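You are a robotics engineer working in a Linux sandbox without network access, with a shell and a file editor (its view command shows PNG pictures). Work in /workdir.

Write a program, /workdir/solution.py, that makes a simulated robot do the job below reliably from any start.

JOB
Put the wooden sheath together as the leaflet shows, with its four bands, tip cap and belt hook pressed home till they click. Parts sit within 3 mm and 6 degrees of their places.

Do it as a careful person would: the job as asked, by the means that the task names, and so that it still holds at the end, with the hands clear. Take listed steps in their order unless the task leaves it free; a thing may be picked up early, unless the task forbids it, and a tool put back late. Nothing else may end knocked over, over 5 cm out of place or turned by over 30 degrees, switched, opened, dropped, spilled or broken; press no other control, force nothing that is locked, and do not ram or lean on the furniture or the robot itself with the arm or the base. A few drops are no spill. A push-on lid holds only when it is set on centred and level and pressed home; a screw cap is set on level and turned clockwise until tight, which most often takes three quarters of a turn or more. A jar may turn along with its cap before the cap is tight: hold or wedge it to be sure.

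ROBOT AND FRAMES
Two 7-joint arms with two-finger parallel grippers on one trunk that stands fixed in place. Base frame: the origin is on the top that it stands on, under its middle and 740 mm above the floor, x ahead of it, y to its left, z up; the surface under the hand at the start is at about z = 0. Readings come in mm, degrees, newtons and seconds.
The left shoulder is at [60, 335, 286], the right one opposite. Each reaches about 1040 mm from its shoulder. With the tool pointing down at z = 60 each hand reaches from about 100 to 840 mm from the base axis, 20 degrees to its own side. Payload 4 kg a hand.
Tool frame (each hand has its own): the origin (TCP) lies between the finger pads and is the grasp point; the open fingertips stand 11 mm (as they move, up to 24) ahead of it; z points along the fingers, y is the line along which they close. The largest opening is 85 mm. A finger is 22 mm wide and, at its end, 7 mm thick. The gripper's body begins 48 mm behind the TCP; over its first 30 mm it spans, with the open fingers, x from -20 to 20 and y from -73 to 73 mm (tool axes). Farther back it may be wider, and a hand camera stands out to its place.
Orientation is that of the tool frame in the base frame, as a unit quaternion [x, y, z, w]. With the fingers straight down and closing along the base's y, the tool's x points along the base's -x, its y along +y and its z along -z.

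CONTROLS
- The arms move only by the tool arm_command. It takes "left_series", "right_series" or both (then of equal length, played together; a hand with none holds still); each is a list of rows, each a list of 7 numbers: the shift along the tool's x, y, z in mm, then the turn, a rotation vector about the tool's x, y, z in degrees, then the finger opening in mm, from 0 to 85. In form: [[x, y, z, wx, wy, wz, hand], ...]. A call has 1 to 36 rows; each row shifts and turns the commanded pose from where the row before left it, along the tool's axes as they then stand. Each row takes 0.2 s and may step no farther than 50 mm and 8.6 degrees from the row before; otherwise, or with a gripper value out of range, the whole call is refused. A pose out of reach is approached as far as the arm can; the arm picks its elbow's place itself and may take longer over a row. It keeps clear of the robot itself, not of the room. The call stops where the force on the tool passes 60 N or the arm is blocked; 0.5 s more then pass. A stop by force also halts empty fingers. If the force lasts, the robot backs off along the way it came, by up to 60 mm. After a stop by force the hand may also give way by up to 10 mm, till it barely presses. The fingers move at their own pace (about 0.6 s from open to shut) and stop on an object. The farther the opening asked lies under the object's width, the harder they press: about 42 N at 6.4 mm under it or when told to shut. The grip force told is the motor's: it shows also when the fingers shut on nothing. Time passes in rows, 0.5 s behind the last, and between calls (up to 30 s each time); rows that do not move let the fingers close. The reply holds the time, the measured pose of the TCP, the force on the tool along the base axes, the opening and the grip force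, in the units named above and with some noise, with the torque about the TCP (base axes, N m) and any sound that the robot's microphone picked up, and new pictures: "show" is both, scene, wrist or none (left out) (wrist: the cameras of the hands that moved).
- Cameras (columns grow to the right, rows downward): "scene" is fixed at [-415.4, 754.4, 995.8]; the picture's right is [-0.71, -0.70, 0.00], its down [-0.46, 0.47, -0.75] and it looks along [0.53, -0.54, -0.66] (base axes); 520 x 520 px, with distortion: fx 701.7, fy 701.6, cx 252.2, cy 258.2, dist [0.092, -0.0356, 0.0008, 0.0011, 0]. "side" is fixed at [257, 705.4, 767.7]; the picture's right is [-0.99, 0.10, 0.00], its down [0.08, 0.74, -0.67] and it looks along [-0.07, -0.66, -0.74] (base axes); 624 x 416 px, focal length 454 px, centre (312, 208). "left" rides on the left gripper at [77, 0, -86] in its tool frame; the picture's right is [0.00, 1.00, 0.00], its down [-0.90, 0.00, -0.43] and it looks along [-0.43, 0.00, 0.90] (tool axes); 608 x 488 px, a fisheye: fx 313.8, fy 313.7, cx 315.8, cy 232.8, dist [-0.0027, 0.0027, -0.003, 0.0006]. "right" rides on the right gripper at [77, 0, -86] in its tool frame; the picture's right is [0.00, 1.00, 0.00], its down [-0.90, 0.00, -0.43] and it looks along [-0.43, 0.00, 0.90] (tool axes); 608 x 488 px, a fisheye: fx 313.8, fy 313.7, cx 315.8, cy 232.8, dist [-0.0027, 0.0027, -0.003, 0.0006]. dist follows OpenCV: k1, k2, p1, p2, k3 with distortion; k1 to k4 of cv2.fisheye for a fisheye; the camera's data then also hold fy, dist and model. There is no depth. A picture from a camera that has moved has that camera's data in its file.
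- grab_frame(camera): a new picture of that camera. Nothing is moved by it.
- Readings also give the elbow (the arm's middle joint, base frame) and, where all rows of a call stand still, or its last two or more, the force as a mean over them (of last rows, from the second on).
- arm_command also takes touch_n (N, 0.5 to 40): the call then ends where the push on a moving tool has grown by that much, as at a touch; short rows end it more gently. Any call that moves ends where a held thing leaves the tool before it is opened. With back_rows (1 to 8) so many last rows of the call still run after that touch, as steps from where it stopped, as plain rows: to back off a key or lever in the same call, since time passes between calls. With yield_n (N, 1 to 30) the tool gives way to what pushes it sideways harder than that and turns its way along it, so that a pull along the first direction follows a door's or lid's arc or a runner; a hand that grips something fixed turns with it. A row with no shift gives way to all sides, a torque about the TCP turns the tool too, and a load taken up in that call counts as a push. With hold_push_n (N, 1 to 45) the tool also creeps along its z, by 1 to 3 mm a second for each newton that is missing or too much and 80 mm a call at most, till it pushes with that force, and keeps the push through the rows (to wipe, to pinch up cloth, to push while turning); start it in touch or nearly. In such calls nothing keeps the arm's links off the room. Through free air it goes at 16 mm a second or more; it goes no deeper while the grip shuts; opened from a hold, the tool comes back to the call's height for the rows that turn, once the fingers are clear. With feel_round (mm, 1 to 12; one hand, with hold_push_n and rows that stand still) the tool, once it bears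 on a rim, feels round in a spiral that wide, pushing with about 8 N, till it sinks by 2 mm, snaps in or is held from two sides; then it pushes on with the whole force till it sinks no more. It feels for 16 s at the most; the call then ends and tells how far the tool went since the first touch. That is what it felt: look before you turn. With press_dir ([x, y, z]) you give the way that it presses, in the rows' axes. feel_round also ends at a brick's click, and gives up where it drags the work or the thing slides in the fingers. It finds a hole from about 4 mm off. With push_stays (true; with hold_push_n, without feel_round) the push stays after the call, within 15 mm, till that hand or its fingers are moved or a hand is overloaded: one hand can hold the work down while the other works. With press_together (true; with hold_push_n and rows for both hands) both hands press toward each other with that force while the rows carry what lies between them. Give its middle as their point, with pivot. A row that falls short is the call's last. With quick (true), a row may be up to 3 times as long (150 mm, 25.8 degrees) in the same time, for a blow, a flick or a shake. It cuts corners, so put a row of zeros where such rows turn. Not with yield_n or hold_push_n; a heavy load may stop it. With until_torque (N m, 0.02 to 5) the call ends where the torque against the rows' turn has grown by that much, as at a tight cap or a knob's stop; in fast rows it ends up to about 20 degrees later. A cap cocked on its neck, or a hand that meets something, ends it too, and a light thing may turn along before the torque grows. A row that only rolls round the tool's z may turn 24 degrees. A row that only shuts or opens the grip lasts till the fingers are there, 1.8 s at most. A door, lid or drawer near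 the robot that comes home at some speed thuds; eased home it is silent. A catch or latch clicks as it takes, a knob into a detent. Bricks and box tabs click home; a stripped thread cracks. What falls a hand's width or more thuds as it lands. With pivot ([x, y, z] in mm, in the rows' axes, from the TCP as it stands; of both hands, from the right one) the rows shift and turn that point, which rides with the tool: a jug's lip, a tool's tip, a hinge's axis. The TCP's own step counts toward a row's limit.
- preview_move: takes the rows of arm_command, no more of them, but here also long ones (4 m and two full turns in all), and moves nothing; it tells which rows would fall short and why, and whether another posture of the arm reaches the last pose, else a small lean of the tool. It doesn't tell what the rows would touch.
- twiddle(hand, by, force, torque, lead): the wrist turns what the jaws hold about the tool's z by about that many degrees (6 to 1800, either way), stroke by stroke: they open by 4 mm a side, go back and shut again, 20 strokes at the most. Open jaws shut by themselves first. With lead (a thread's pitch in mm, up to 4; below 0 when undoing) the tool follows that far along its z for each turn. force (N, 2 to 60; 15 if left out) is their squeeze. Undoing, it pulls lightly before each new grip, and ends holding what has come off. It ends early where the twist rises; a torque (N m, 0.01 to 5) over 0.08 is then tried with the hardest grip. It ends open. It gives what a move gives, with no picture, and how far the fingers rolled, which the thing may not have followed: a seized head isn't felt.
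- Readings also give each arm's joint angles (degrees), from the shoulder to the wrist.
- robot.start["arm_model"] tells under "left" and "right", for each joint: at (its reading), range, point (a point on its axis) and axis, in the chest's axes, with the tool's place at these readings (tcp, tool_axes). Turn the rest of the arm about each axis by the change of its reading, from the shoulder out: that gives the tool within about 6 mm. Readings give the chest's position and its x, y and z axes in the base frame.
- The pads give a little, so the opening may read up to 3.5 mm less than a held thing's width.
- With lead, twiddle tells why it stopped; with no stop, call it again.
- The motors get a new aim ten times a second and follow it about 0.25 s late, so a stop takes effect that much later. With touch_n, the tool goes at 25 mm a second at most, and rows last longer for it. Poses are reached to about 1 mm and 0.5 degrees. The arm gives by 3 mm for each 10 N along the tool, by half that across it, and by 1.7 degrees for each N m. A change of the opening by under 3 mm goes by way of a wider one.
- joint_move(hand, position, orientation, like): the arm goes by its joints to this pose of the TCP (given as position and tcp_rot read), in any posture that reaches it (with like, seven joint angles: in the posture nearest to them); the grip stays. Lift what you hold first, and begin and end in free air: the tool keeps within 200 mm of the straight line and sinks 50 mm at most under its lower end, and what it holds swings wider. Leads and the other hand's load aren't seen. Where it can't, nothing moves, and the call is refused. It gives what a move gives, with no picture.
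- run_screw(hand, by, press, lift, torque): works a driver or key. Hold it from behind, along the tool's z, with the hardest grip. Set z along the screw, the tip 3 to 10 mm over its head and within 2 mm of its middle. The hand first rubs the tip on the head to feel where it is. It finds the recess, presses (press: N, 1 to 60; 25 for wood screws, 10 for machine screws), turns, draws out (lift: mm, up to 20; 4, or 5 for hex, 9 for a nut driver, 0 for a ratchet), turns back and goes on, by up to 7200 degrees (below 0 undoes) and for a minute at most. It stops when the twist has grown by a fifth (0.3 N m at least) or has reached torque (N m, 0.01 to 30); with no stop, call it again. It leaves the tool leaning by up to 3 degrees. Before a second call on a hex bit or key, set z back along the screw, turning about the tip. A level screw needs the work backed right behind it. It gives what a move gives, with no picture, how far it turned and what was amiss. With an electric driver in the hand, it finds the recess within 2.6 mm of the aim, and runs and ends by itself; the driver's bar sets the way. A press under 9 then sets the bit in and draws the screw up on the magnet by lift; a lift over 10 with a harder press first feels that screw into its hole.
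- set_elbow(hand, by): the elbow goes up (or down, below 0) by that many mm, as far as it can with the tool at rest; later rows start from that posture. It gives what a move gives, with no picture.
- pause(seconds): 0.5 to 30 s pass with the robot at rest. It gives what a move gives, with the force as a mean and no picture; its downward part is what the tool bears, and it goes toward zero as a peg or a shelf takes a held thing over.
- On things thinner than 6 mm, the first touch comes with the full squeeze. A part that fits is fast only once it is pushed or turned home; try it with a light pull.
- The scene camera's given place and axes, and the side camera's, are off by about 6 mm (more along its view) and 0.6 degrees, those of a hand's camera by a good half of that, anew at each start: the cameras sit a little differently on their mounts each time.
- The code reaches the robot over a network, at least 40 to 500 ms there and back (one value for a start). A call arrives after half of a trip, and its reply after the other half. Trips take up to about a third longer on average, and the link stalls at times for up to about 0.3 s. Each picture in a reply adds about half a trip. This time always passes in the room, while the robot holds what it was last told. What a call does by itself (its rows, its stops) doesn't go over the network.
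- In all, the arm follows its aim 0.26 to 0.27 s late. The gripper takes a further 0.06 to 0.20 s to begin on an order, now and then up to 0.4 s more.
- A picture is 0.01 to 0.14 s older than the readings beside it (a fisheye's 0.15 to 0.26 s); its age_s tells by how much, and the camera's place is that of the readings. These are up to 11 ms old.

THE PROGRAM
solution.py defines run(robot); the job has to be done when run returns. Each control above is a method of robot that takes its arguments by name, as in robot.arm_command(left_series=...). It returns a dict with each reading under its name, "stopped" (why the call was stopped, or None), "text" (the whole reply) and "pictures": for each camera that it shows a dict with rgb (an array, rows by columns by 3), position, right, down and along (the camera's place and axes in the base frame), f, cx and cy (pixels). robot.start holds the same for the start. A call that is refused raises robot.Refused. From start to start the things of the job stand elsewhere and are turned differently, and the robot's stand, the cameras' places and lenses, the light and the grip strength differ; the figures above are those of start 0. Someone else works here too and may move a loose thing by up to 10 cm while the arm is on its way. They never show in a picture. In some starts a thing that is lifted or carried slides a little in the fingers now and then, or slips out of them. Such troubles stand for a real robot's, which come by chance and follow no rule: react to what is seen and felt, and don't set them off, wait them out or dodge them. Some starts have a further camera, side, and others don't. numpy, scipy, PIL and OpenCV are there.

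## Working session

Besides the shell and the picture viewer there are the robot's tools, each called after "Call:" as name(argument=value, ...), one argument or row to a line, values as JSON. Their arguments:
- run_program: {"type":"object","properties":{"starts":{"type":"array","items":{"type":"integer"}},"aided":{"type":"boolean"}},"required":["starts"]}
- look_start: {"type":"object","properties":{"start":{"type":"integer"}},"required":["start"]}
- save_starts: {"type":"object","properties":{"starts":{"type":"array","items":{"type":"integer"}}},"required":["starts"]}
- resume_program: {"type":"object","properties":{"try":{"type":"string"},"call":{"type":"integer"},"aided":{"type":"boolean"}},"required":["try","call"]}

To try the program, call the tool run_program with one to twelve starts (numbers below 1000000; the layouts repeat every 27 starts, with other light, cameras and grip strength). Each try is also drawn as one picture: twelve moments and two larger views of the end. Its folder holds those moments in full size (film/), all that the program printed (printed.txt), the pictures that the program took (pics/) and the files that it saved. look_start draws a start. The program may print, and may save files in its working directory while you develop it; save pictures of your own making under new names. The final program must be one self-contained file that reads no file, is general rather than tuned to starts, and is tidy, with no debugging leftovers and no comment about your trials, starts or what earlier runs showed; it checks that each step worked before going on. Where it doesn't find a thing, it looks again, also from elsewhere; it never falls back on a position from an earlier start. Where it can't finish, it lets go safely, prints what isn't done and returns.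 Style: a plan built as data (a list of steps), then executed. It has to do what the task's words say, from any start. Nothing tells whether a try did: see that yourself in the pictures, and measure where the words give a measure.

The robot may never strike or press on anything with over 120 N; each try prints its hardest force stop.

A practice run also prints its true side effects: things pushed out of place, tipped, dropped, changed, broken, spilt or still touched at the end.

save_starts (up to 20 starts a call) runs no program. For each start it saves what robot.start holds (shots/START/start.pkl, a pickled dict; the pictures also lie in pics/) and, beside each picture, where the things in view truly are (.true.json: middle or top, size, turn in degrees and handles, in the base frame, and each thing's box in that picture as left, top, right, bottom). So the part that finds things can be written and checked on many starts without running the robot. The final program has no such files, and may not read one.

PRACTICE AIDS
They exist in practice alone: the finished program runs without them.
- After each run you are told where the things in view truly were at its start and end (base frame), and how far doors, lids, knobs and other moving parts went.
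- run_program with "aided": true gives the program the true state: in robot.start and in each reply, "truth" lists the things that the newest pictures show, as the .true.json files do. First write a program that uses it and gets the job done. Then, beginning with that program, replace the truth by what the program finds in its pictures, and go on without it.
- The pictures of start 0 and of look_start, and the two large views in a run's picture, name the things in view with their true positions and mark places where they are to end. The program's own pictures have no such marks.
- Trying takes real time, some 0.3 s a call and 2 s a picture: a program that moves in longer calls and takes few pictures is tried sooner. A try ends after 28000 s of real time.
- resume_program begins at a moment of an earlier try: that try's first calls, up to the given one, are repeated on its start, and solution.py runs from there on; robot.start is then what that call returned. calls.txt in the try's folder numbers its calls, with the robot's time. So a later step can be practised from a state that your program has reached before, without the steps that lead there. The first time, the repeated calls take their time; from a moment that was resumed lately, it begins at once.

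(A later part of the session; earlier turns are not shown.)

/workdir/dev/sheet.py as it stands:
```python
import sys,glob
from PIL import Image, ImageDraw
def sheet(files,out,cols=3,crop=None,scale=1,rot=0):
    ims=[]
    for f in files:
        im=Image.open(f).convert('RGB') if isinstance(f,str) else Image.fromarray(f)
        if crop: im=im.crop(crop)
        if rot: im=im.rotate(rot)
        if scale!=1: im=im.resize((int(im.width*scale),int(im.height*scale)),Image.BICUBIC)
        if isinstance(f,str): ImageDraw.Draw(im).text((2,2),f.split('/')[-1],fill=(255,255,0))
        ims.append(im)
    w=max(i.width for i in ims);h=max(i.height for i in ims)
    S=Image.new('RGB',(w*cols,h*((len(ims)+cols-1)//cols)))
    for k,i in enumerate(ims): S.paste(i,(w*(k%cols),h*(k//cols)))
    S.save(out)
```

```bash
cd /workdir && cat src/65_survey.py src/70_handling.py src/75_joining.py
```

```text
# ---------------------------------------------------------------- looking the table over

SURE = 0.53         # the least score at which a thing counts as recognised


def find_room(bench):
    """Find the leaflet, and with it the wall, before any wide move; if need be the hands rise and look round."""
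    hands = {hand.name: hand for hand in bench.hands}
    views = [View(picture, hands.get(name)) for name, picture in bench.rig.robot.start["pictures"].items()]
    rolls = {hand: min(-50, 50, key=lambda roll: abs(posture(hand.side, hand.tool @ turn(z=roll))[2])) for hand in bench.hands}
    for _ in range(5):
        pose = find_leaflet(views)
        if pose is not None:
            return bench.note_leaflet(pose)
        for hand in bench.hands:
            hand.rise(max(330 - hand.tool[2, 3], 0))
            hand.move(hand.tool @ turn(z=rolls[hand]), still=1)
            views.append(hand.picture())
    raise Trouble("the leaflet is not in sight")


def sweep(bench, spots, distance=380.0):
    views = [bench.look(np.array([x, y, 0.0]), distance) for x, y in spots]
    return [view for view in views if view]


def table_spots(bench):
    """Points to look at so that the whole table is seen, in a zigzag along the wall."""
    normal = bench.wall[0]
    if abs(normal[0]) > 0.5:
        return np.array([(x, y) for k, y in enumerate((400, 130, -130, -400)) for x in (380, 130)[::(-1) ** k]])
    return np.array([(x, normal[1] * y) for k, x in enumerate((130, 380, 630, 880)) for y in (60, -190)[::(-1) ** k]])


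def calibrate_camera(bench, hand):
    normal = bench.wall[0]
    middle = np.array([330.0, -30 * hand.side, 0]) if abs(normal[0]) > 0.5 else np.array([420.0, -100 * normal[1], 0])
    for spot in (middle, middle + (-70, 120 * hand.side, 0)):
        toward = np.degrees(np.arctan2(*(shoulder_of(hand.side) - spot)[1::-1]))
        views = [bench.look(spot, distance, lean, (toward + yaw, False), [hand])
                 for yaw, lean, distance in ((-110, -15, 230), (-60, 15, 190), (0, -15, 170), (60, 15, 230), (110, -15, 190))]
        if calibrate(hand, [view for view in views if view], spot) >= 35:
            return


def missing(things):
    return [thing for thing in things if thing.lost]


def find_halves(bench, views):
    halves, wrong = [thing for thing in (bench.body, bench.front) if thing in bench.things], []
    for _ in range(3):
        guess = find_half(views, [bench.leaflet, *bench.known(), *wrong]) if missing(halves) else None
        view = guess is not None and bench.look(placed(guess, BACK.middle), 240, yaw=(heading(guess) + 90, True))
        if not view:
            return
        rated = []
        for half in halves:
            riders = [Thing(thing.shape, guess @ thing.seat) for thing in bench.things if thing.carrier is half]
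            pose, support = fit(half.shape, shift(z=rest_height(bench, half)) @ guess, [view], reaches=(12, 8, 5, 3, 2), others=riders)
            rated.append((support + 0.3 * pits_seen(view, half.shape, pose), support, half, pose))
        _, support, half, pose = max(rated, key=lambda entry: entry[0])
        if support > 0.6:
            half.pose = pose
        else:
            wrong.append(Thing(BACK, guess))


def rest_height(bench, thing):
    """How far the bands on a thing keep it off the table."""
    return 1.5 * any(band.carrier is thing for band in bench.brass)


def visit(bench, views, spots, shapes, floor, count):
    """Look closely at spots till so many showed one of the shapes; for each of those, every shape's score and pose."""
    found, spots = [], [spot for spot in spots if bench.wall[1] - spot @ bench.wall[0] > 20][:count + 4]
    while spots and len(found) < count:
        nearest = np.argmin([norm(spot - bench.active.tool[:3, 3]) for spot in spots[:count - len(found)]])
        spot = spots.pop(nearest)
        if any(norm(placed(results[0][1], shapes[0].middle) - spot) < 0.5 * np.ptp(shapes[0].points) for results in found):
            continue
        view = bench.look(spot, 175) or bench.look(spot, 260)
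        if view:
            results = [recognise([view, *views], shape, spot, (floor,), bench.known()) for shape in shapes]
            if max(score for score, _ in results) > SURE:
                found.append(results)
    return found


def find_kind(bench, views, things, z, radius, floor=0.0):
    """Find those of some like-coloured things that are missing."""
    things = missing(things)
    if not things:
        return
    shapes, colour = list(dict.fromkeys(thing.shape for thing in things)), things[0].shape.colour
    masks = [thing for thing in bench.known() if thing.shape.colour == colour or (radius < 5 and not (floor and thing is bench.body))]
    spots = find_spots(views, colour, floor + z, radius, [bench.leaflet, *masks])
    if floor:
        spots = [spot for spot in spots if BACK.crossed(placed(inverse(bench.body.pose), spot), placed(inverse(bench.body.pose), [spot - UP]))[0]]
    found = visit(bench, views, spots, shapes, floor, len(things))
    if not found:
        return
    results = [[result[shapes.index(thing.shape)] for result in found] for thing in things]
    scores = [[score + 0.3 * (thing.seat is not None and norm(thing.middle - placed(pose, thing.shape.middle)) < 5) for score, pose in row]
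              for thing, row in zip(things, results)]
    for i, j in zip(*linear_sum_assignment(scores, maximize=True)):
        if results[i][j][0] > SURE - 0.08:
            things[i].carrier = None
            things[i].pose = results[i][j][1]


def take_stock(bench, views):
    """Find whichever of the missing things these views show."""
    find_halves(bench, views)
    if bench.plate.lost and (pose := find_plate(views, [bench.leaflet, *bench.known()])) is not None:
        bench.plate.pose = pose
    find_kind(bench, views, bench.brass, 14, 15)
    find_kind(bench, views, [bench.hook], 15, 10)
    pegs = [peg for peg in bench.pegs if peg in bench.things]
    if bench.body.shape is BACK and not bench.body.lost:
        find_kind(bench, views, pegs, 8, 3.5, BACK_HEIGHT)
    find_kind(bench, views, pegs, 7, 3.5)


def survey(bench):
    """The first look at everything."""
    if bench.wall is None:
        find_room(bench)
    views = sweep(bench, table_spots(bench))
    for hand in sorted(bench.hands, key=lambda hand: hand is not bench.active):
        calibrate_camera(bench, hand)
    pose, support = fit(LEAFLET, bench.leaflet.pose, views, reaches=(8, 5, 3))
    if support > 0.3:
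        bench.note_leaflet(pose)
    take_stock(bench, views)
    bench.surveyed = True


def locate(bench, *things):
    """Make sure of knowing where things are: look where a missing one last was, then all over from two sets of places."""
    for thing in things:
        rounds = [table_spots(bench), table_spots(bench) + (70, -90)]
        if thing.lost and thing.seat is not None:
            rounds.insert(0, thing.middle[:2] + [(45, 45), (-45, -45)])
        for spots in rounds:
            if thing.lost:
                take_stock(bench, sweep(bench, spots, 330.0 if len(spots) < 3 else 380.0))
        if thing.lost:
            raise Trouble(f"the {thing.shape.name} is nowhere to be seen")


def confirm(bench, thing, view):
    """Refine where a thing lies from a close view; if it is not there, it counts as lost."""
    others = [other for other in bench.known() if other is not thing]
    pose, support = fit(thing.shape, thing.pose, [view], others=others)
    if support < 0.5:
        thing.lost = True
        raise Trouble(f"the {thing.shape.name} is not where it was")
    thing.pose = pose
# ---------------------------------------------------------------- taking things up and putting them down

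@dataclass(eq=False)
class Grasp:
    """A hand with one of a thing's holds, where the thing has a certain pose."""
    hand: Hand
    hold: Hold
    pose: np.ndarray
    opening: float = WIDE_OPEN
    cost: float = 0.0

    @property
    def tool(self):
        return self.pose @ self.hold.pose


def grasp_costs(bench, room, hand, tools, width):
    """What it costs to have a hand at each tool pose, round something so wide, and how far to open it there."""
    costs, openings = np.full(len(tools), np.inf), np.full(len(tools), width + 16)
    able = np.flatnonzero((tools[:, 2, 2] < -0.48) & (np.abs(tools[:, 2, 1]) < 0.05))
    able = able[room.in_reach(hand.side, tools[able]) & room.in_reach(hand.side, shift(z=HOVER) @ tools[able])]
    effort = strain(hand.side, tools[able]) + 0.3 * (hand is not bench.active)
    for other, tool in bench.setbacks:
        effort += 5 * (other is hand) * (norm(placed(tools[able], circle(60, 3) @ np.eye(2, 3)) - placed(tool, circle(60, 3) @ np.eye(2, 3))).max(-1) < 25)
    for slack, price in ((16, 0.0), (8, 1.0)) if len(able) else ():
        narrow, wide, body = room.hand_gaps(tools[able], width + slack, width)
        cost = np.where((narrow > 0.2) & (body > 2), effort + price + 1.5 * (wide < 0) + ramp(body, 20, 0), np.inf)
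        better = cost < costs[able]
        costs[able[better]], openings[able[better]] = cost[better], width + slack
    return costs, openings


def grasp_table(bench, room, shape, poses):
    """The easiest grasp for each hand and hold (the rows) at each of some poses (the columns)."""
    turned, table = np.array(poses)[:, None] @ np.array(shape.twins), []
    for hand, hold in itertools.product(bench.hands, HOLDS[shape]):
        costs, openings = (values.reshape(turned.shape[:2]) for values in
                           grasp_costs(bench, room, hand, (turned @ hold.pose).reshape(-1, 4, 4), hold.width))
        table.append([Grasp(hand, hold, turned[i, j], openings[i, j], costs[i, j] + hold.cost / 2) for i, j in enumerate(costs.argmin(1))])
    return table


def costs_of(grasps):
    return np.vectorize(lambda grasp: grasp.cost, otypes=[float])(grasps)


def ends_at(bench, thing, goals):
    """For each hand and hold, the easiest grasp with which a thing can be left at one of some poses."""
    return [min(row, key=lambda grasp: grasp.cost) for row in grasp_table(bench, bench.room(thing), thing.shape, goals)]


def stations(room, shape, count=5):
    """Poses on clear parts of the table's middle at which a thing may be put down for a while."""
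    grid = table_grid((420, 0), 240, 30).reshape(-1, 3)
    clear = cv2.distanceTransform((room.heights[0] == 0).astype(np.uint8), cv2.DIST_L2, 3)[tuple((grid[:, :2] - room.CORNER).astype(int).T)]
    worth = np.minimum(clear, 70) - 0.08 * norm(grid - (380, 0, 0)) - 1000 * (room.wall_gap(grid) < 150)
    poses = []
    for _ in range(count):
        spot = grid[worth.argmax()]
        worth -= 500 * (norm(grid - spot) < 110)
        poses += [shift(*spot) @ turn(z=yaw) @ rest for rest in shape.rests for yaw in YAWS[::2]]
    poses = np.array(poses)
    return poses[room.gap(placed(poses, shape.skin)) > -0.5]


def plan_move(bench, thing, ends):
    """The grasp to take a thing with and the one to leave it with: one of its ends, or a station on the way there."""
    room = bench.room(thing)
    takes, puts = [row[0] for row in grasp_table(bench, room, thing.shape, [thing.pose])], list(ends)
    values = costs_of(ends)
    if (costs_of(takes) + values).min() > 7 and len(poses := stations(room, thing.shape)):
        table = grasp_table(bench, room, thing.shape, poses)
        costs = costs_of(table)
        for _ in range(3):
            by_way_of = costs + (costs + values[:, None]).min(0) + 3
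            for row in np.flatnonzero(by_way_of.min(1) < values):
                values[row], puts[row] = by_way_of[row].min(), table[row][by_way_of[row].argmin()]
    totals = costs_of(takes) + values
    if np.isinf(totals.min()):
        raise Trouble(f"no way was found to move the {thing.shape.name}")
    return takes[totals.argmin()], puts[totals.argmin()]


def close_on(bench, hand, thing, hold):
    """Come down on a thing from over it and grip it."""
    tool = thing.pose @ hold.pose
    if hand.move(shift(z=1.5) @ tool, 10, touch_n=5):
        bench.setbacks.append((hand, tool))
        raise Trouble(f"the fingers met something on their way to the {thing.shape.name}")
    hand.settle(tool)
    hand.grip(0.0)
    if abs(hand.width - hold.width + 0.5) > 2.5:
        mix_up(bench, thing, hand.width - hold.width)
        raise Trouble(f"the fingers hold {hand.width:.0f} mm of the {thing.shape.name}, not {hold.width:.0f}")


def mix_up(bench, thing, excess):
    """A band that is a size or two off in the fingers is another of the bands."""
    if thing.shape in BANDS and 0 <= (size := BANDS.index(thing.shape) - round(excess / 5)) < len(BANDS):
        other = bench.brass[size]
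        if not (thing.carrier or other.carrier):
            thing.seat, thing.lost, other.seat, other.lost = other.seat, other.lost, thing.seat, thing.lost


def take(bench, thing, grasp):
    """Look at a thing from close over it and grip it; the fingers centre it."""
    hand, thing.pose = grasp.hand, grasp.pose
    hand.opening = grasp.opening
    bench.hover(hand, grasp.tool)
    confirm(bench, thing, hand.picture())
    if norm(thing.middle - placed(grasp.pose, thing.shape.middle)) > 4:
        raise Trouble(f"the {thing.shape.name} has shifted")
    close_on(bench, hand, thing, grasp.hold)
    thing.ride(hand)
    thing.seat = from_six(to_six(thing.seat @ grasp.hold.pose) * (1, 0, 1, 0, 1, 0)) @ inverse(grasp.hold.pose)
    hand.load, hand.gripped = thing, hand.width


def lift(hand, by):
    if hand.rise(min(by, 6.0), 3) or hand.rise(by - 6, 12, still=1) or not hand.has_load():
        raise Trouble(f"the {hand.load.shape.name} did not come up")


def look_in_hand(bench, hand, views):
    """Find how a thing sits in the fingers, in which it may have slid or tipped."""
    thing = hand.load
    others = [other for other in bench.known() if other.carrier and other is not thing]
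    pose, support = fit(thing.shape, thing.pose, views, (0.5, 0.03, 0.1, 0.03, 1.0, 0.1), others=others, axes=hand.tool)
    if support < 0.4 or not hand.has_load():
        raise Trouble(f"the {thing.shape.name} does not sit in the fingers as it should")
    thing.pose = pose


def let_go(hand, opening, carrier=None):
    hand.grip(opening)
    thing, hand.load = hand.load, None
    thing.ride(carrier)


def put_down(bench, grasp):
    hand, thing = grasp.hand, grasp.hand.load
    tool = grasp.pose @ shift(z=rest_height(bench, thing)) @ inverse(thing.seat)
    bench.hover(hand, tool)
    if hand.move(shift(z=3) @ tool, 10, touch_n=4):
        raise Trouble(f"the {thing.shape.name} met something on its way down")
    hand.settle(shift(z=2.5) @ tool, 0.5)
    hand.move(shift(z=-0.3) @ tool, 0.7, touch_n=6 if thing.shape.colour == "wood" else 2)
    let_go(hand, grasp.opening)
    thing.pose = grasp.pose @ shift(z=rest_height(bench, thing))
    hand.rise(HOVER, 12)


def fetch(bench, thing, ends):
    """Get a thing into a hand, held as one of its ends needs, which is given; on the way it may be put down and taken anew."""
    for _ in range(5):
        first, last = plan_move(bench, thing, ends)
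        take(bench, thing, first)
        lift(first.hand, HOVER)
        if last in ends:
            return last
        put_down(bench, last)
    raise Trouble(f"the {thing.shape.name} could not be got into the right hold")
# ---------------------------------------------------------------- pegs, front and hook: what goes in from above

PEG_SEATS = [shift(x, y, 12) for x, y in HOLES]
FRONT_SEAT = shift(z=BACK_HEIGHT)
HOOK_SEAT = shift(SLOT_X, 0, BACK_HEIGHT + SLOT_Z)


def sink(bench, hand, seat, depth, force):
    """Lower the held part into its seat on the body; where it lands on a rim, feel round for the way in."""
    tool = bench.body.pose @ seat @ inverse(hand.load.seat)
    if hand.move(shift(z=depth + 4) @ tool, 8, touch_n=4):
        raise Trouble(f"the {hand.load.shape.name} met something over its place")
    hand.settle(shift(z=depth + 2) @ tool, 0.2)
    hand.move(shift(z=-1) @ tool, 1.5, touch_n=force / 2)
    if hand.tool[2, 3] - tool[2, 3] > 2.5:
        down = [float(value) for value in -hand.tool[2, :3]]
        bench.rig.play({hand: hand.tool[None]}, still=2, hold_push_n=force, feel_round=3, press_dir=down)
    if hand.tool[2, 3] - tool[2, 3] > 2.5:
        hand.rise(depth + 6, 5)
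        raise Trouble(f"the {hand.load.shape.name} did not go in")


def bring_over(bench, thing, seats, aside=0.0):
    """Fetch a part, bring it over the easiest of some seats and look at it and the body from there; gives grasp and seat."""
    locate(bench, bench.body, thing)
    end = fetch(bench, thing, ends_at(bench, thing, [bench.body.pose @ seat for seat in seats]))
    on_body = inverse(bench.body.pose) @ end.pose
    tools = [bench.body.pose @ shift(y=side * aside) @ on_body @ inverse(thing.seat) for side in (1, -1)]
    if not aside or not bench.go(end.hand, shift(z=HOVER) @ tools[1]):
        bench.hover(end.hand, tools[0])
    view = end.hand.picture()
    look_in_hand(bench, end.hand, [view])
    confirm(bench, bench.body, view)
    return end, on_body


def free_holes(bench):
    taken = [peg.seat[:3, 3] for peg in bench.pegs if peg.carrier is bench.body]
    return [seat for seat in PEG_SEATS if all(norm(seat[:3, 3] - place) > 5 for place in taken)]


def set_peg(bench):
    """Put one more peg in; those that stand about on the back come first."""
    peg = min((peg for peg in bench.pegs if peg.carrier is not bench.body), key=lambda peg: (peg.lost, peg.lost or -peg.middle[2]))
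    end, seat = bring_over(bench, peg, free_holes(bench))
    sink(bench, end.hand, seat, 7, 8)
    let_go(end.hand, end.opening, bench.body)
    peg.seat = seat
    end.hand.rise(HOVER, 12)
    view = end.hand.picture()
    confirm(bench, bench.body, view)
    check_pegs(bench, [peg], view)


def check_pegs(bench, pegs, view):
    """Pegs that do not stand deep in their holes count as lost."""
    for peg in pegs:
        deep, high = (likeness(view, PEG, shift(z=z) @ peg.pose, 1)[0] for z in (0, 7))
        if deep < max(high, 0.35):
            peg.ride(None)
            peg.lost = True
            raise Trouble("a peg does not stand in its hole")


def set_front(bench):
    end, seat = bring_over(bench, bench.front, [FRONT_SEAT], aside=65)
    end.hand.move(shift(z=HOVER) @ bench.body.pose @ seat @ inverse(bench.front.seat), 15)
    sink(bench, end.hand, seat, 9, 10)
    let_go(end.hand, end.opening, bench.body)
    end.hand.rise(HOVER, 12)
    bench.body.shape = SHEATH
    bench.things = [thing for thing in bench.things if thing.carrier is not bench.body]
    confirm(bench, bench.body, end.hand.picture())


def set_hook(bench):
    end, seat = bring_over(bench, bench.hook, [HOOK_SEAT])
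    hand, heard = end.hand, len(bench.rig.heard)
    sink(bench, hand, seat, 9, 8)
    hand.rise(-8, 0.7, touch_n=14)
    hand.rise(3, 0.7)
    let_go(hand, end.opening, bench.body)
    bench.hook.seat, bench.hook.home = seat, "snap" in bench.rig.heard[heard:]
    hand.rise(HOVER, 12)
```

```bash
cd /workdir && cat src/80_banding.py src/90_plan.py dev/trace.py dev/fv.py dev/ds.py; ls dev runs
```

```text
# ---------------------------------------------------------------- bands and cap: one hand holds the sheath, the other slides them on

TIP_X, TIP_Z = 335.0, 9.9
# For each part: where its origin is when it is home (x, z), how far its leading edge is ahead of that, and where the sheath is held.
BRASS_SEATS = {BANDS[0]: (77.5, 14.2, 7.5, 42), BANDS[1]: (142.5, 13.3, 7.5, 106), BANDS[2]: (207.5, 12.4, 7.5, 166),
               BANDS[3]: (267.5, 11.5, 7.5, 166), CAP: (315.0, 10.6, 0.0, 166)}
BALANCED_X = 106        # held nearer to the mouth than this, the sheath tips in the fingers
WAITING_X = 180.0       # where the first band is left while the sheath is taken anew by its mouth
LIFTS = 14.0, 45.0


def holder_hold(x):
    """The hand leans toward the mouth, away from the other one."""
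    return Hold(low_corner(x, 1.5, 0, WORK_LEAN, wood_width(x)), wood_width(x))


def stand_costs(bench, room, holder, poses):
    """What it costs to work on the sheath at each of some poses, with this hand holding it."""
    needs = [(holder, holder_hold(x).pose, wood_width(x)) for x in (42, 106, 166)]
    places = [(shape, x, z) for shape, (x, z, _, _) in BRASS_SEATS.items()] + [(BANDS[0], TIP_X + 25, TIP_Z + LIFTS[1])]
    needs += [(holder.other, shift(x, 0, z) @ HOLDS[shape][0].pose, HOLDS[shape][0].width) for shape, x, z in places]
    costs = np.zeros(len(poses))
    for hand, tool, _ in needs:
        able = np.flatnonzero(np.isfinite(costs))
        costs[able] += np.where(room.in_reach(hand.side, poses[able] @ tool), strain(hand.side, poses[able] @ tool) / 4, np.inf)
    costs += norm(poses[:, :3, 3] - bench.body.pose[:3, 3]) / 400 + np.abs(wrap(heading(poses) - heading(bench.body.pose))) / 120
    able = np.flatnonzero(np.isfinite(costs))
    costs[able[room.gap(placed(poses[able], thinned(SHEATH.skin, 20))) < -2]] = np.inf
    costs[np.argsort(costs)[500:]] = np.inf
    for hand, tool, width in needs:
        able = np.flatnonzero(np.isfinite(costs))
        costs[able] += grasp_costs(bench, room, hand, poses[able] @ tool, width)[0] / 4
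    for i in np.argsort(costs)[:40]:
        if np.isfinite(costs[i]):
            arm = Arm(holder.side, poses[i] @ needs[2][1], 60)
            costs[i] += 0.0 if arm.gap(holder.other.side, poses[i] @ shift(240, 0, 14) @ HOLDS[BANDS[2]][0].pose, 60) > 25 else np.inf
    costs[np.argsort(costs)[40:]] = np.inf
    return costs


def find_holder(bench):
    """The hand that is to hold the sheath; where the two hands cannot work on it as it lies, it is first carried elsewhere."""
    body = bench.body
    for _ in range(3):
        locate(bench, body)
        room = bench.room(body)
        here = [stand_costs(bench, room, hand, body.pose[None])[0] for hand in bench.hands]
        if min(here) < 6:
            return bench.hands[np.argmin(here)]
        spots = table_grid((440, 0), 300, 30).reshape(-1, 3)
        poses = (np.array([shift(*spot) for spot in spots])[:, None] @ np.array([turn(z=yaw) @ SHEATH.rests[0] for yaw in YAWS])).reshape(-1, 4, 4)
        costs = np.min([stand_costs(bench, room, hand, poses) for hand in bench.hands], 0)
        if costs.min() >= min(here) - 1:
            break
        goals = poses[np.argsort(costs)[:12]][np.sort(costs)[:12] < costs.min() + 0.7]
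        put_down(bench, fetch(bench, body, ends_at(bench, body, goals)))
    if np.isinf(min(here)):
        raise Trouble("no place was found where both hands can work on the sheath")
    return bench.hands[np.argmin(here)]


def grasp_at(bench, hand, thing, hold):
    """The grasp of a thing where it lies on the table, be it the sheath or a part on it."""
    costs, openings = grasp_costs(bench, bench.room(bench.body), hand, (thing.pose @ hold.pose)[None], hold.width)
    return Grasp(hand, hold, thing.pose, openings[0], costs[0])


def place_on_sheath(bench, part):
    return (inverse(bench.body.pose) @ part.pose)[:3, 3]


def slide(bench, worker, x, z, y=0.0, **how):
    """Move the held part to a place on the sheath; tells whether it was stopped."""
    return worker.move(bench.body.pose @ shift(x, y, z) @ inverse(worker.load.seat), **how)


def slide_along(bench, worker, x, z):
    """Slide the held part on toward the mouth; where it catches on an edge, back off and try a little to the side."""
    part = worker.load
    for dy, dz in ((0, 0), (0, 1), (1, 0.5), (-1, 0.5), (0, -1), (0, 2), (2, 0), (-2, 0), (0, -2), (0, 3.5), (0, -3.5)):
        if dy or dz:
            slide(bench, worker, place_on_sheath(bench, part)[0] + 4, z + dz, dy, step=2)
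        stopped = slide(bench, worker, x, z + dz, dy, step=5, touch_n=5)
        if not (worker.has_load() and worker.other.has_load()):
            raise Trouble("something slipped out of the fingers")
        if not stopped or place_on_sheath(bench, part)[0] < x + 1:
            return dy, dz
    raise Trouble(f"the {part.shape.name} is stuck on the sheath")


def push_home(bench, worker):
    """Slide the held part to its seat and press it till it clicks, or till it gives no more at its place."""
    part, rig = worker.load, bench.rig
    x, z, _, _ = BRASS_SEATS[part.shape]
    heard, (dy, dz) = len(rig.heard), slide_along(bench, worker, x + 4, z + 0.3)
    toward_tip = bench.body.pose[:3, 0]
    for _ in range(14):
        worker.move(shift(*-1.2 * toward_tip) @ worker.tool, 0.6, still=2)
        push = worker.reading("mean force") @ toward_tip
        if push > (8 if "snap" in rig.heard[heard:] else 13):
            break
    off = place_on_sheath(bench, part)[0] - x
    worker.move(shift(*max(push - 2, 0) / 2.5 * toward_tip) @ worker.tool, 1, still=1)
    part.home = "snap" in rig.heard[heard:] or (push > 10 and abs(off) < 2)
    if not part.home:
        raise Trouble(f"the {part.shape.name} did not click home")


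def lay_down(bench, holder):
    """Lower the sheath gently, together with the part that the other hand may hold on it, and let go of both."""
    body, worker = bench.body, holder.other
    part = worker.load
    on = part and place_on_sheath(bench, part)[0] < TIP_X - 5
    hands = [holder, worker] if on else [holder]
    floor = 1.5 if on else rest_height(bench, body)
    for stop, step in ((floor + 4, 6.0), (floor - 0.5, 0.7)):
        drop = min(stop - placed(body.pose, (placed(inverse(body.pose), holder.tool[:3, 3])[0], 0, 0))[2], -0.01)
        heights = np.linspace(0, drop, int(np.ceil(-drop / step)) + 1)[1:]
        if bench.rig.play({hand: np.array([shift(z=z) @ hand.tool for z in heights]) for hand in hands}, touch_n=7):
            break
    if on:
        let_go(worker, worker.width + 12, body)
        part.seat = shift(max(part.seat[0, 3], BRASS_SEATS[part.shape][0]), 0, BRASS_SEATS[part.shape][1])
    let_go(holder, holder.width + 12)
    body.pose = shift(*body.pose[:2, 3], floor) @ turn(z=heading(body.pose))
    for hand in hands[::-1]:
        hand.rise(HOVER, 12)


def thread(bench, part):
    """Bring a band or the cap over the tip of the lifted sheath, and home if the holding hand leaves room for that."""
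    body = bench.body
    locate(bench, part)
    holder = find_holder(bench)
    worker, hold = holder.other, HOLDS[part.shape][0]
    x, z, lead, held_at = BRASS_SEATS[part.shape]
    ends = [Grasp(hand, each, part.pose, cost=0.0 if (hand, each) == (worker, hold) else np.inf)
            for hand, each in itertools.product(bench.hands, HOLDS[part.shape])]
    fetch(bench, part, ends)
    before_tip = shift(TIP_X + lead + 12, 0, TIP_Z)
    bench.hover(worker, shift(z=LIFTS[1]) @ body.pose @ before_tip @ hold.pose)
    room = bench.room(body)
    low = shift(z=LIFTS[0]) @ body.pose @ before_tip
    clear = room.gap(placed(low, part.shape.skin)) > 3 and min(room.hand_gaps(low @ hold.pose, hold.width, hold.width)) > 3
    take(bench, body, grasp_at(bench, holder, body, holder_hold(max(held_at, BALANCED_X))))
    lift(holder, LIFTS[0] if clear else LIFTS[1])
    if worker.move(body.pose @ before_tip @ inverse(part.seat), 10, still=1, touch_n=5):
        raise Trouble(f"the {part.shape.name} met something before the tip")
    views = [holder.picture(), worker.picture()]
    look_in_hand(bench, holder, views)
    look_in_hand(bench, worker, views[1:])
    worker.settle(body.pose @ shift(TIP_X + lead + 4, 0, TIP_Z) @ inverse(part.seat), step=5)
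    slide_along(bench, worker, TIP_X + lead - 6, TIP_Z)
    if lead:
        slide_along(bench, worker, TIP_X + lead - 16, z + 0.3)
    if held_at < BALANCED_X:
        slide_along(bench, worker, WAITING_X, z + 0.3)
    else:
        push_home(bench, worker)
    lay_down(bench, holder)


def press(bench, part):
    """Take hold of the sheath and of a part that is on it, and press that home."""
    body, holder = bench.body, find_holder(bench)
    worker, hold = holder.other, HOLDS[part.shape][0]
    take(bench, body, grasp_at(bench, holder, body, holder_hold(BRASS_SEATS[part.shape][3])))
    worker.opening = grasp_at(bench, worker, part, hold).opening
    bench.hover(worker, part.pose @ hold.pose)
    close_on(bench, worker, part, hold)
    part.ride(worker)
    worker.load, worker.gripped = part, worker.width
    bench.rig.play({hand: np.array([shift(z=z) @ hand.tool for z in np.arange(1.0, 7.0)]) for hand in bench.hands}, still=1)
    push_home(bench, worker)
    lay_down(bench, holder)
# ---------------------------------------------------------------- the plan

@dataclass
class Step:
    name: str
    done: callable
    action: callable
    failures: int = 0


def make_plan(bench):
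    """The leaflet's steps in their order, each with the test that tells whether it is done."""
    def pegs_in():
        return sum(peg.carrier is bench.body for peg in bench.pegs)

    plan = [Step("look the table over", lambda: bench.surveyed, survey)]
    plan += [Step(f"put peg {count} in", lambda count=count: pegs_in() >= count, set_peg) for count in (1, 2, 3, 4)]
    plan += [Step("lay the front on the pegs", lambda: bench.body.shape is SHEATH, set_front)]
    for part in bench.brass:
        plan += [Step(f"slide {part.shape.name} on", lambda part=part: part.carrier is bench.body, functools.partial(thread, part=part)),
                 Step(f"press {part.shape.name} home", lambda part=part: part.home, functools.partial(press, part=part))]
    plan += [Step("put the belt hook in", lambda: bench.hook.carrier is bench.body, set_hook)]
    return plan


def recover(bench):
    raise SystemExit


def run(robot):
    bench = Bench(robot)
    plan = make_plan(bench)
    while step := next((step for step in plan if not step.done()), None):
        try:
            step.action(bench)
        except Trouble as trouble:
            print(f"{step.name}: {trouble}")
            return
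import pickle as _pk, time as _tm, os as _os, sys as _sys
from PIL import Image as _Im
np.set_printoptions(suppress=True, linewidth=200, precision=1, floatmode='fixed')
_LOG = open('trace.txt', 'w'); _N = [0]; _V = [0]; _B = [None]; _FITS = []; _RESUME = None
def _log(*a, **k): print(*a, file=_LOG, flush=True, **k)
class _Rec:
    def __init__(s, r): s.r = r; s.start = r.start; s.Refused = r.Refused
    def __getattr__(s, n):
        f = getattr(s.r, n)
        def g(**kw):
            out = f(**kw); _N[0] += 1
            if n == 'arm_command':
                how = {k: v for k, v in kw.items() if 'series' not in k}
                extra = [l.replace('the force on the tool changed by as much as was asked', 'force').replace('stopped in ', '')[:200] for l in out['text'].split('\n') if not l.startswith(('left_', 'right_', 'chest', 'time', 'left joints', 'right joints'))]
                for h in ('left', 'right'):
                    if h + '_series' in kw and (how or extra or _V[0]):
                        _log('     ', _N[0], h[0], np.array(out[h + '_position']), 'F', np.array(out.get(h + '_mean force', out[h + '_force'])), 'w', out[h + '_gripper_width'], 'touch' * ('touch_n' in how), extra or '')
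            elif n == 'preview_move' and 'short' in out['text']: _log('      preview', out['text'][:150].replace('\n', ' '))
            if out.get('truth'): s.truth = out['truth']
            return out
        return g
def _wrap(name, tell=lambda *a, **k: ''):
    f = globals()[name]
    def g(*a, **k):
        _log(f'  {name} @{_N[0]}', tell(*a, **k)); return f(*a, **k)
    globals()[name] = g
def _g(g): return f'{g.hand.name} lean {np.degrees(np.arcsin(-g.tool[2, 0])):.0f} w{g.hold.width:.0f} open {g.opening:.0f} cost {g.cost:.1f} at {g.tool[:3, 3]} yaw {to_stance(g.tool)[3]:.0f}'
_wrap('take', lambda b, t, g: t.shape.name + ' ' + _g(g)); _wrap('put_down', lambda b, g: _g(g)); _wrap('sink'); _wrap('lay_down'); _wrap('push_home'); _wrap('take_stock', lambda b, v: [t.shape.name for t in missing(b.things)])
_wrap('slide_along', lambda b, w, x, z: f'{place_on_sheath(b, w.load)} -> {x} {z}')
_settle = Hand.settle
def _s(h, goal, *a, **k):
    n = _N[0]; _settle(h, goal, *a, **k); _log(f'      settle x{_N[0] - n}', h.tool[:3, 3] - goal[:3, 3], to_six(h.tool @ inverse(goal))[3:])
Hand.settle = _s
_push = push_home
def push_home(*a):
    _V[0] = 1
    try: return _push(*a)
    finally: _V[0] = 0
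_fit = fit
def fit(shape, pose, views, *a, **k):
    out = _fit(shape, pose, views, *a, **k); who = _sys._getframe(1).f_code.co_name
    if who not in ('recognise', 'find_leaflet', '<listcomp>'):
        ax = k.get('axes', pose); d = ax[:3, :3].T @ (placed(out[0], shape.middle) - placed(pose, shape.middle)); r = ax[:3, :3].T @ to_six(out[0] @ inverse(pose))[3:]
        _log(f'    fit#{len(_FITS)} {who} {shape.name} support {out[1]:.2f} d', d, r, 'at', placed(out[0], shape.middle), f'{heading(out[0]):.2f}', end=' ')
        T = getattr(_B[0].rig.robot, 'truth', None)
        if T:
            t = min(T, key=lambda t: norm(np.array(t['centre']) - placed(out[0], shape.middle))); _log('T', np.array(t['centre']).astype(int), int(t['yaw']), t['tilt'], end='')
        _log()
        _FITS.append(dict(who=who, shape=shape.name, before=pose, after=out[0], support=out[1], others=[(o.shape.name, o.pose) for o in k.get('others', ())], axes=ax,
                          views=[dict(id=id(v), rgb=v.rgb, focal=v.focal, centre=v.centre, fisheye=v.fisheye, bends=v.bends, pose=v.pose, tool=v.tool, opening=v.opening) for v in views[:2]]))
    return out
_visit = visit
def visit(bench, views, spots, shapes, floor, count):
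    out = _visit(bench, views, spots, shapes, floor, count)
    for r in out: _log('    found', shapes[0].name, np.array([100 * s for s, _ in r]).round().astype(int), placed(r[0][1], shapes[0].middle))
    return out
_SH = {s.name: s for s in (BACK, FRONT, SHEATH, PEG, CAP, HOOK, PLATE, LEAFLET, *BANDS)}
def _all(b): return [b.body, b.front, b.hook, *b.pegs, *b.brass, b.plate, b.leaflet]
def _save(b):
    A = _all(b)
    _pk.dump(dict(things=[(t.shape.name, t.seat, t.lost, t.home, A.index(t.carrier) if t.carrier in A else None, t in b.things) for t in A], mounts=[h.mount for h in b.hands], openings=[h.opening for h in b.hands], active=b.hands.index(b.active)), open(f'state_{_N[0]}.pkl', 'wb'))
def _load(b, f):
    S = _pk.load(open(f, 'rb')); A = _all(b); _N[0] = int(f.split('_')[-1][:-4])
    for t, (n, seat, lost, home, c, _) in zip(A, S['things']): t.shape, t.seat, t.lost, t.home, t.carrier = _SH[n], seat, lost, home, None if c is None else A[c]
    b.things = [t for t, s in zip(A, S['things']) if s[-1]]; b.note_leaflet(b.leaflet.pose); b.surveyed = True; b.active = b.hands[S['active']]
    for h, m, o in zip(b.hands, S['mounts'], S['openings']): h.mount, h.opening = m, o
_make_plan = make_plan
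def make_plan(bench):
    _B[0] = bench
    if _RESUME: _load(bench, _RESUME)
    plan = _make_plan(bench)
    for step in plan:
        def act(b, step=step, f=step.action):
            _log(f'== {step.name} @{_N[0]} t={b.rig.reply["time"]:.0f} cpu={_tm.process_time():.0f}')
            if b.surveyed: _save(b)
            try: f(b)
            except Trouble as e: _log('  TROUBLE', e, f'@{_N[0]}'); raise
        step.action = act
    return plan
_run = run
def run(robot):
    if _RESUME:
        robot.start.setdefault('pictures', {})
        if not all(h in robot.start['pictures'] for h in ('left', 'right')):
            for h in ('left', 'right'): robot.start['pictures'][h] = _pk.load(open('/workdir/shots/0/start.pkl', 'rb'))['pictures'][h]
    try: _run(_Rec(robot))
    finally:
        import cv2 as _c
        seen = {}
        for F in _FITS:
            for v in F['views']: v['rgb'] = seen.setdefault(id(v['rgb']), _c.imencode('.png', v['rgb'])[1])
        _pk.dump(_FITS, open('fits.pkl', 'wb')); print('calls', _N[0], 'cpu', round(_tm.process_time()), 'heard', _B[0].rig.heard)
import sys,pickle,glob; sys.path.insert(0,'/workdir/dev')
from lib import *
from ov import *
from sheet import sheet
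np.set_printoptions(suppress=True,linewidth=170,precision=2)
SH={s.name:s for s in (BACK,FRONT,SHEATH,PEG,CAP,HOOK,PLATE,LEAFLET,*BANDS)}
class H: pass
def mk(d):
    v=View.__new__(View); v.rgb=cv2.imdecode(d['rgb'],1); v.images={}
    for k in('focal','centre','fisheye','bends','tool','opening'): setattr(v,k,d[k])
    v.hand=H(); v.hand.mount=inverse(d['tool'])@d['pose']; return v
def fits(run):
    F=pickle.load(open(glob.glob(f'/workdir/runs/{run}*/fits.pkl')[0],'rb'))
    return F
def get(f): return SH[f['shape']],[mk(d) for d in f['views']],[Thing(SH[n],p) for n,p in f['others']]
if __name__=='__main__':
    F=fits(sys.argv[1]); ims=[]; half=int(sys.argv[2])
    for k in sys.argv[3:]:
        f=F[int(k)]; sh,V,O=get(f)
        for v in V:
            P=placed(f['after'],visible_outline(v,sh,f['after'],O)[0])
            ims.append(overlay(v,[P],1) if not half else overlay(v,[P],max(1,round(200/half)),(placed(f['after'],sh.middle),half)))
    sheet(ims,'/workdir/pics/a.png',min(len(ims),3 if not half else 4))
import sys,pickle,glob; sys.path.insert(0,'/workdir/dev')
from lib import *
from sheet import sheet
np.set_printoptions(suppress=True,linewidth=170,precision=2)
class FH:
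    def __init__(s,name): s.name=name; s.mount=np.eye(4); s.side=1 if name=='left' else -1
SETS={}
for f in sorted(glob.glob('/workdir/runs/02[4-6]_start*/data.pkl')):
    n=int(f.split('start')[1].split('/')[0])
    import os
    if os.path.getsize(f)>2e7: SETS[n]=f
def load(n,cal=True):
    D=pickle.load(open(SETS[n],'rb')); H={h:FH(h) for h in('left','right')}; V=[]
    for l in D['log']:
        h=H[l['hand']]; h.tool=l['tool']; h.width=l['w']; v=View(l['pic'],h); v.tag=l['tag']; V.append(v)
    for h in H: H[h].mount=Bench(type('R',(),dict(start=D['start']))).hands[h=='right'].mount
    if cal and os.path.exists('/workdir/dev/mounts.pkl'):
        M=pickle.load(open('/workdir/dev/mounts.pkl','rb'))
        for h in H: H[h].mount=M[n][h]
    return V,D['truth'],D['start'],H
dev:
ba0.py
ba1.py
base0.py
base1.py
cam0.py
collect.py
ds.py
e1.py
e10.py
e11.py
e12.py
e13.py
e2.py
e3.py
e4.py
e5.py
e6.py
e7.py
e8.py
e9.py
fit0.py
fit1.py
fv.py
h0.py
halves.pkl
j0.py
k0.py
k1.py
lay.py
lib.py
m1.py
m2.py
mounts.pkl
ov.py
p1.py
p10.py
p2.py
p3.py
p4.py
p5.py
p6.py
p7.py
p8.py
p9.py
plates.pkl
q1.py
q2.py
q3.py
q4.py
r1.py
r2.py
r3.py
refine.py
sheet.py
small.pkl
stub.py
t1.py
t2.py
t3.py
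t4.py
trace.py
w0.py

runs:
003_start14
004_start0
005_start0
006_start0
007_start0
008_start0
009_start0
010_start0
011_start0
012_start0
013_start0
014_start0
015_start0
016_start0
017_start0
018_start0
019_start0
020_start0
021_start0
022_start1
022_start2
022_start3
022_start4
022_start5
022_start6
023_start0
024_start0
024_start1
024_start8
025_start10
025_start11
025_start12
025_start13
025_start14
025_start2
025_start3
025_start4
025_start5
025_start6
025_start7
025_start9
026_start14
026_start15
026_start18
026_start6
026_start9
027_start13
028_start13
```

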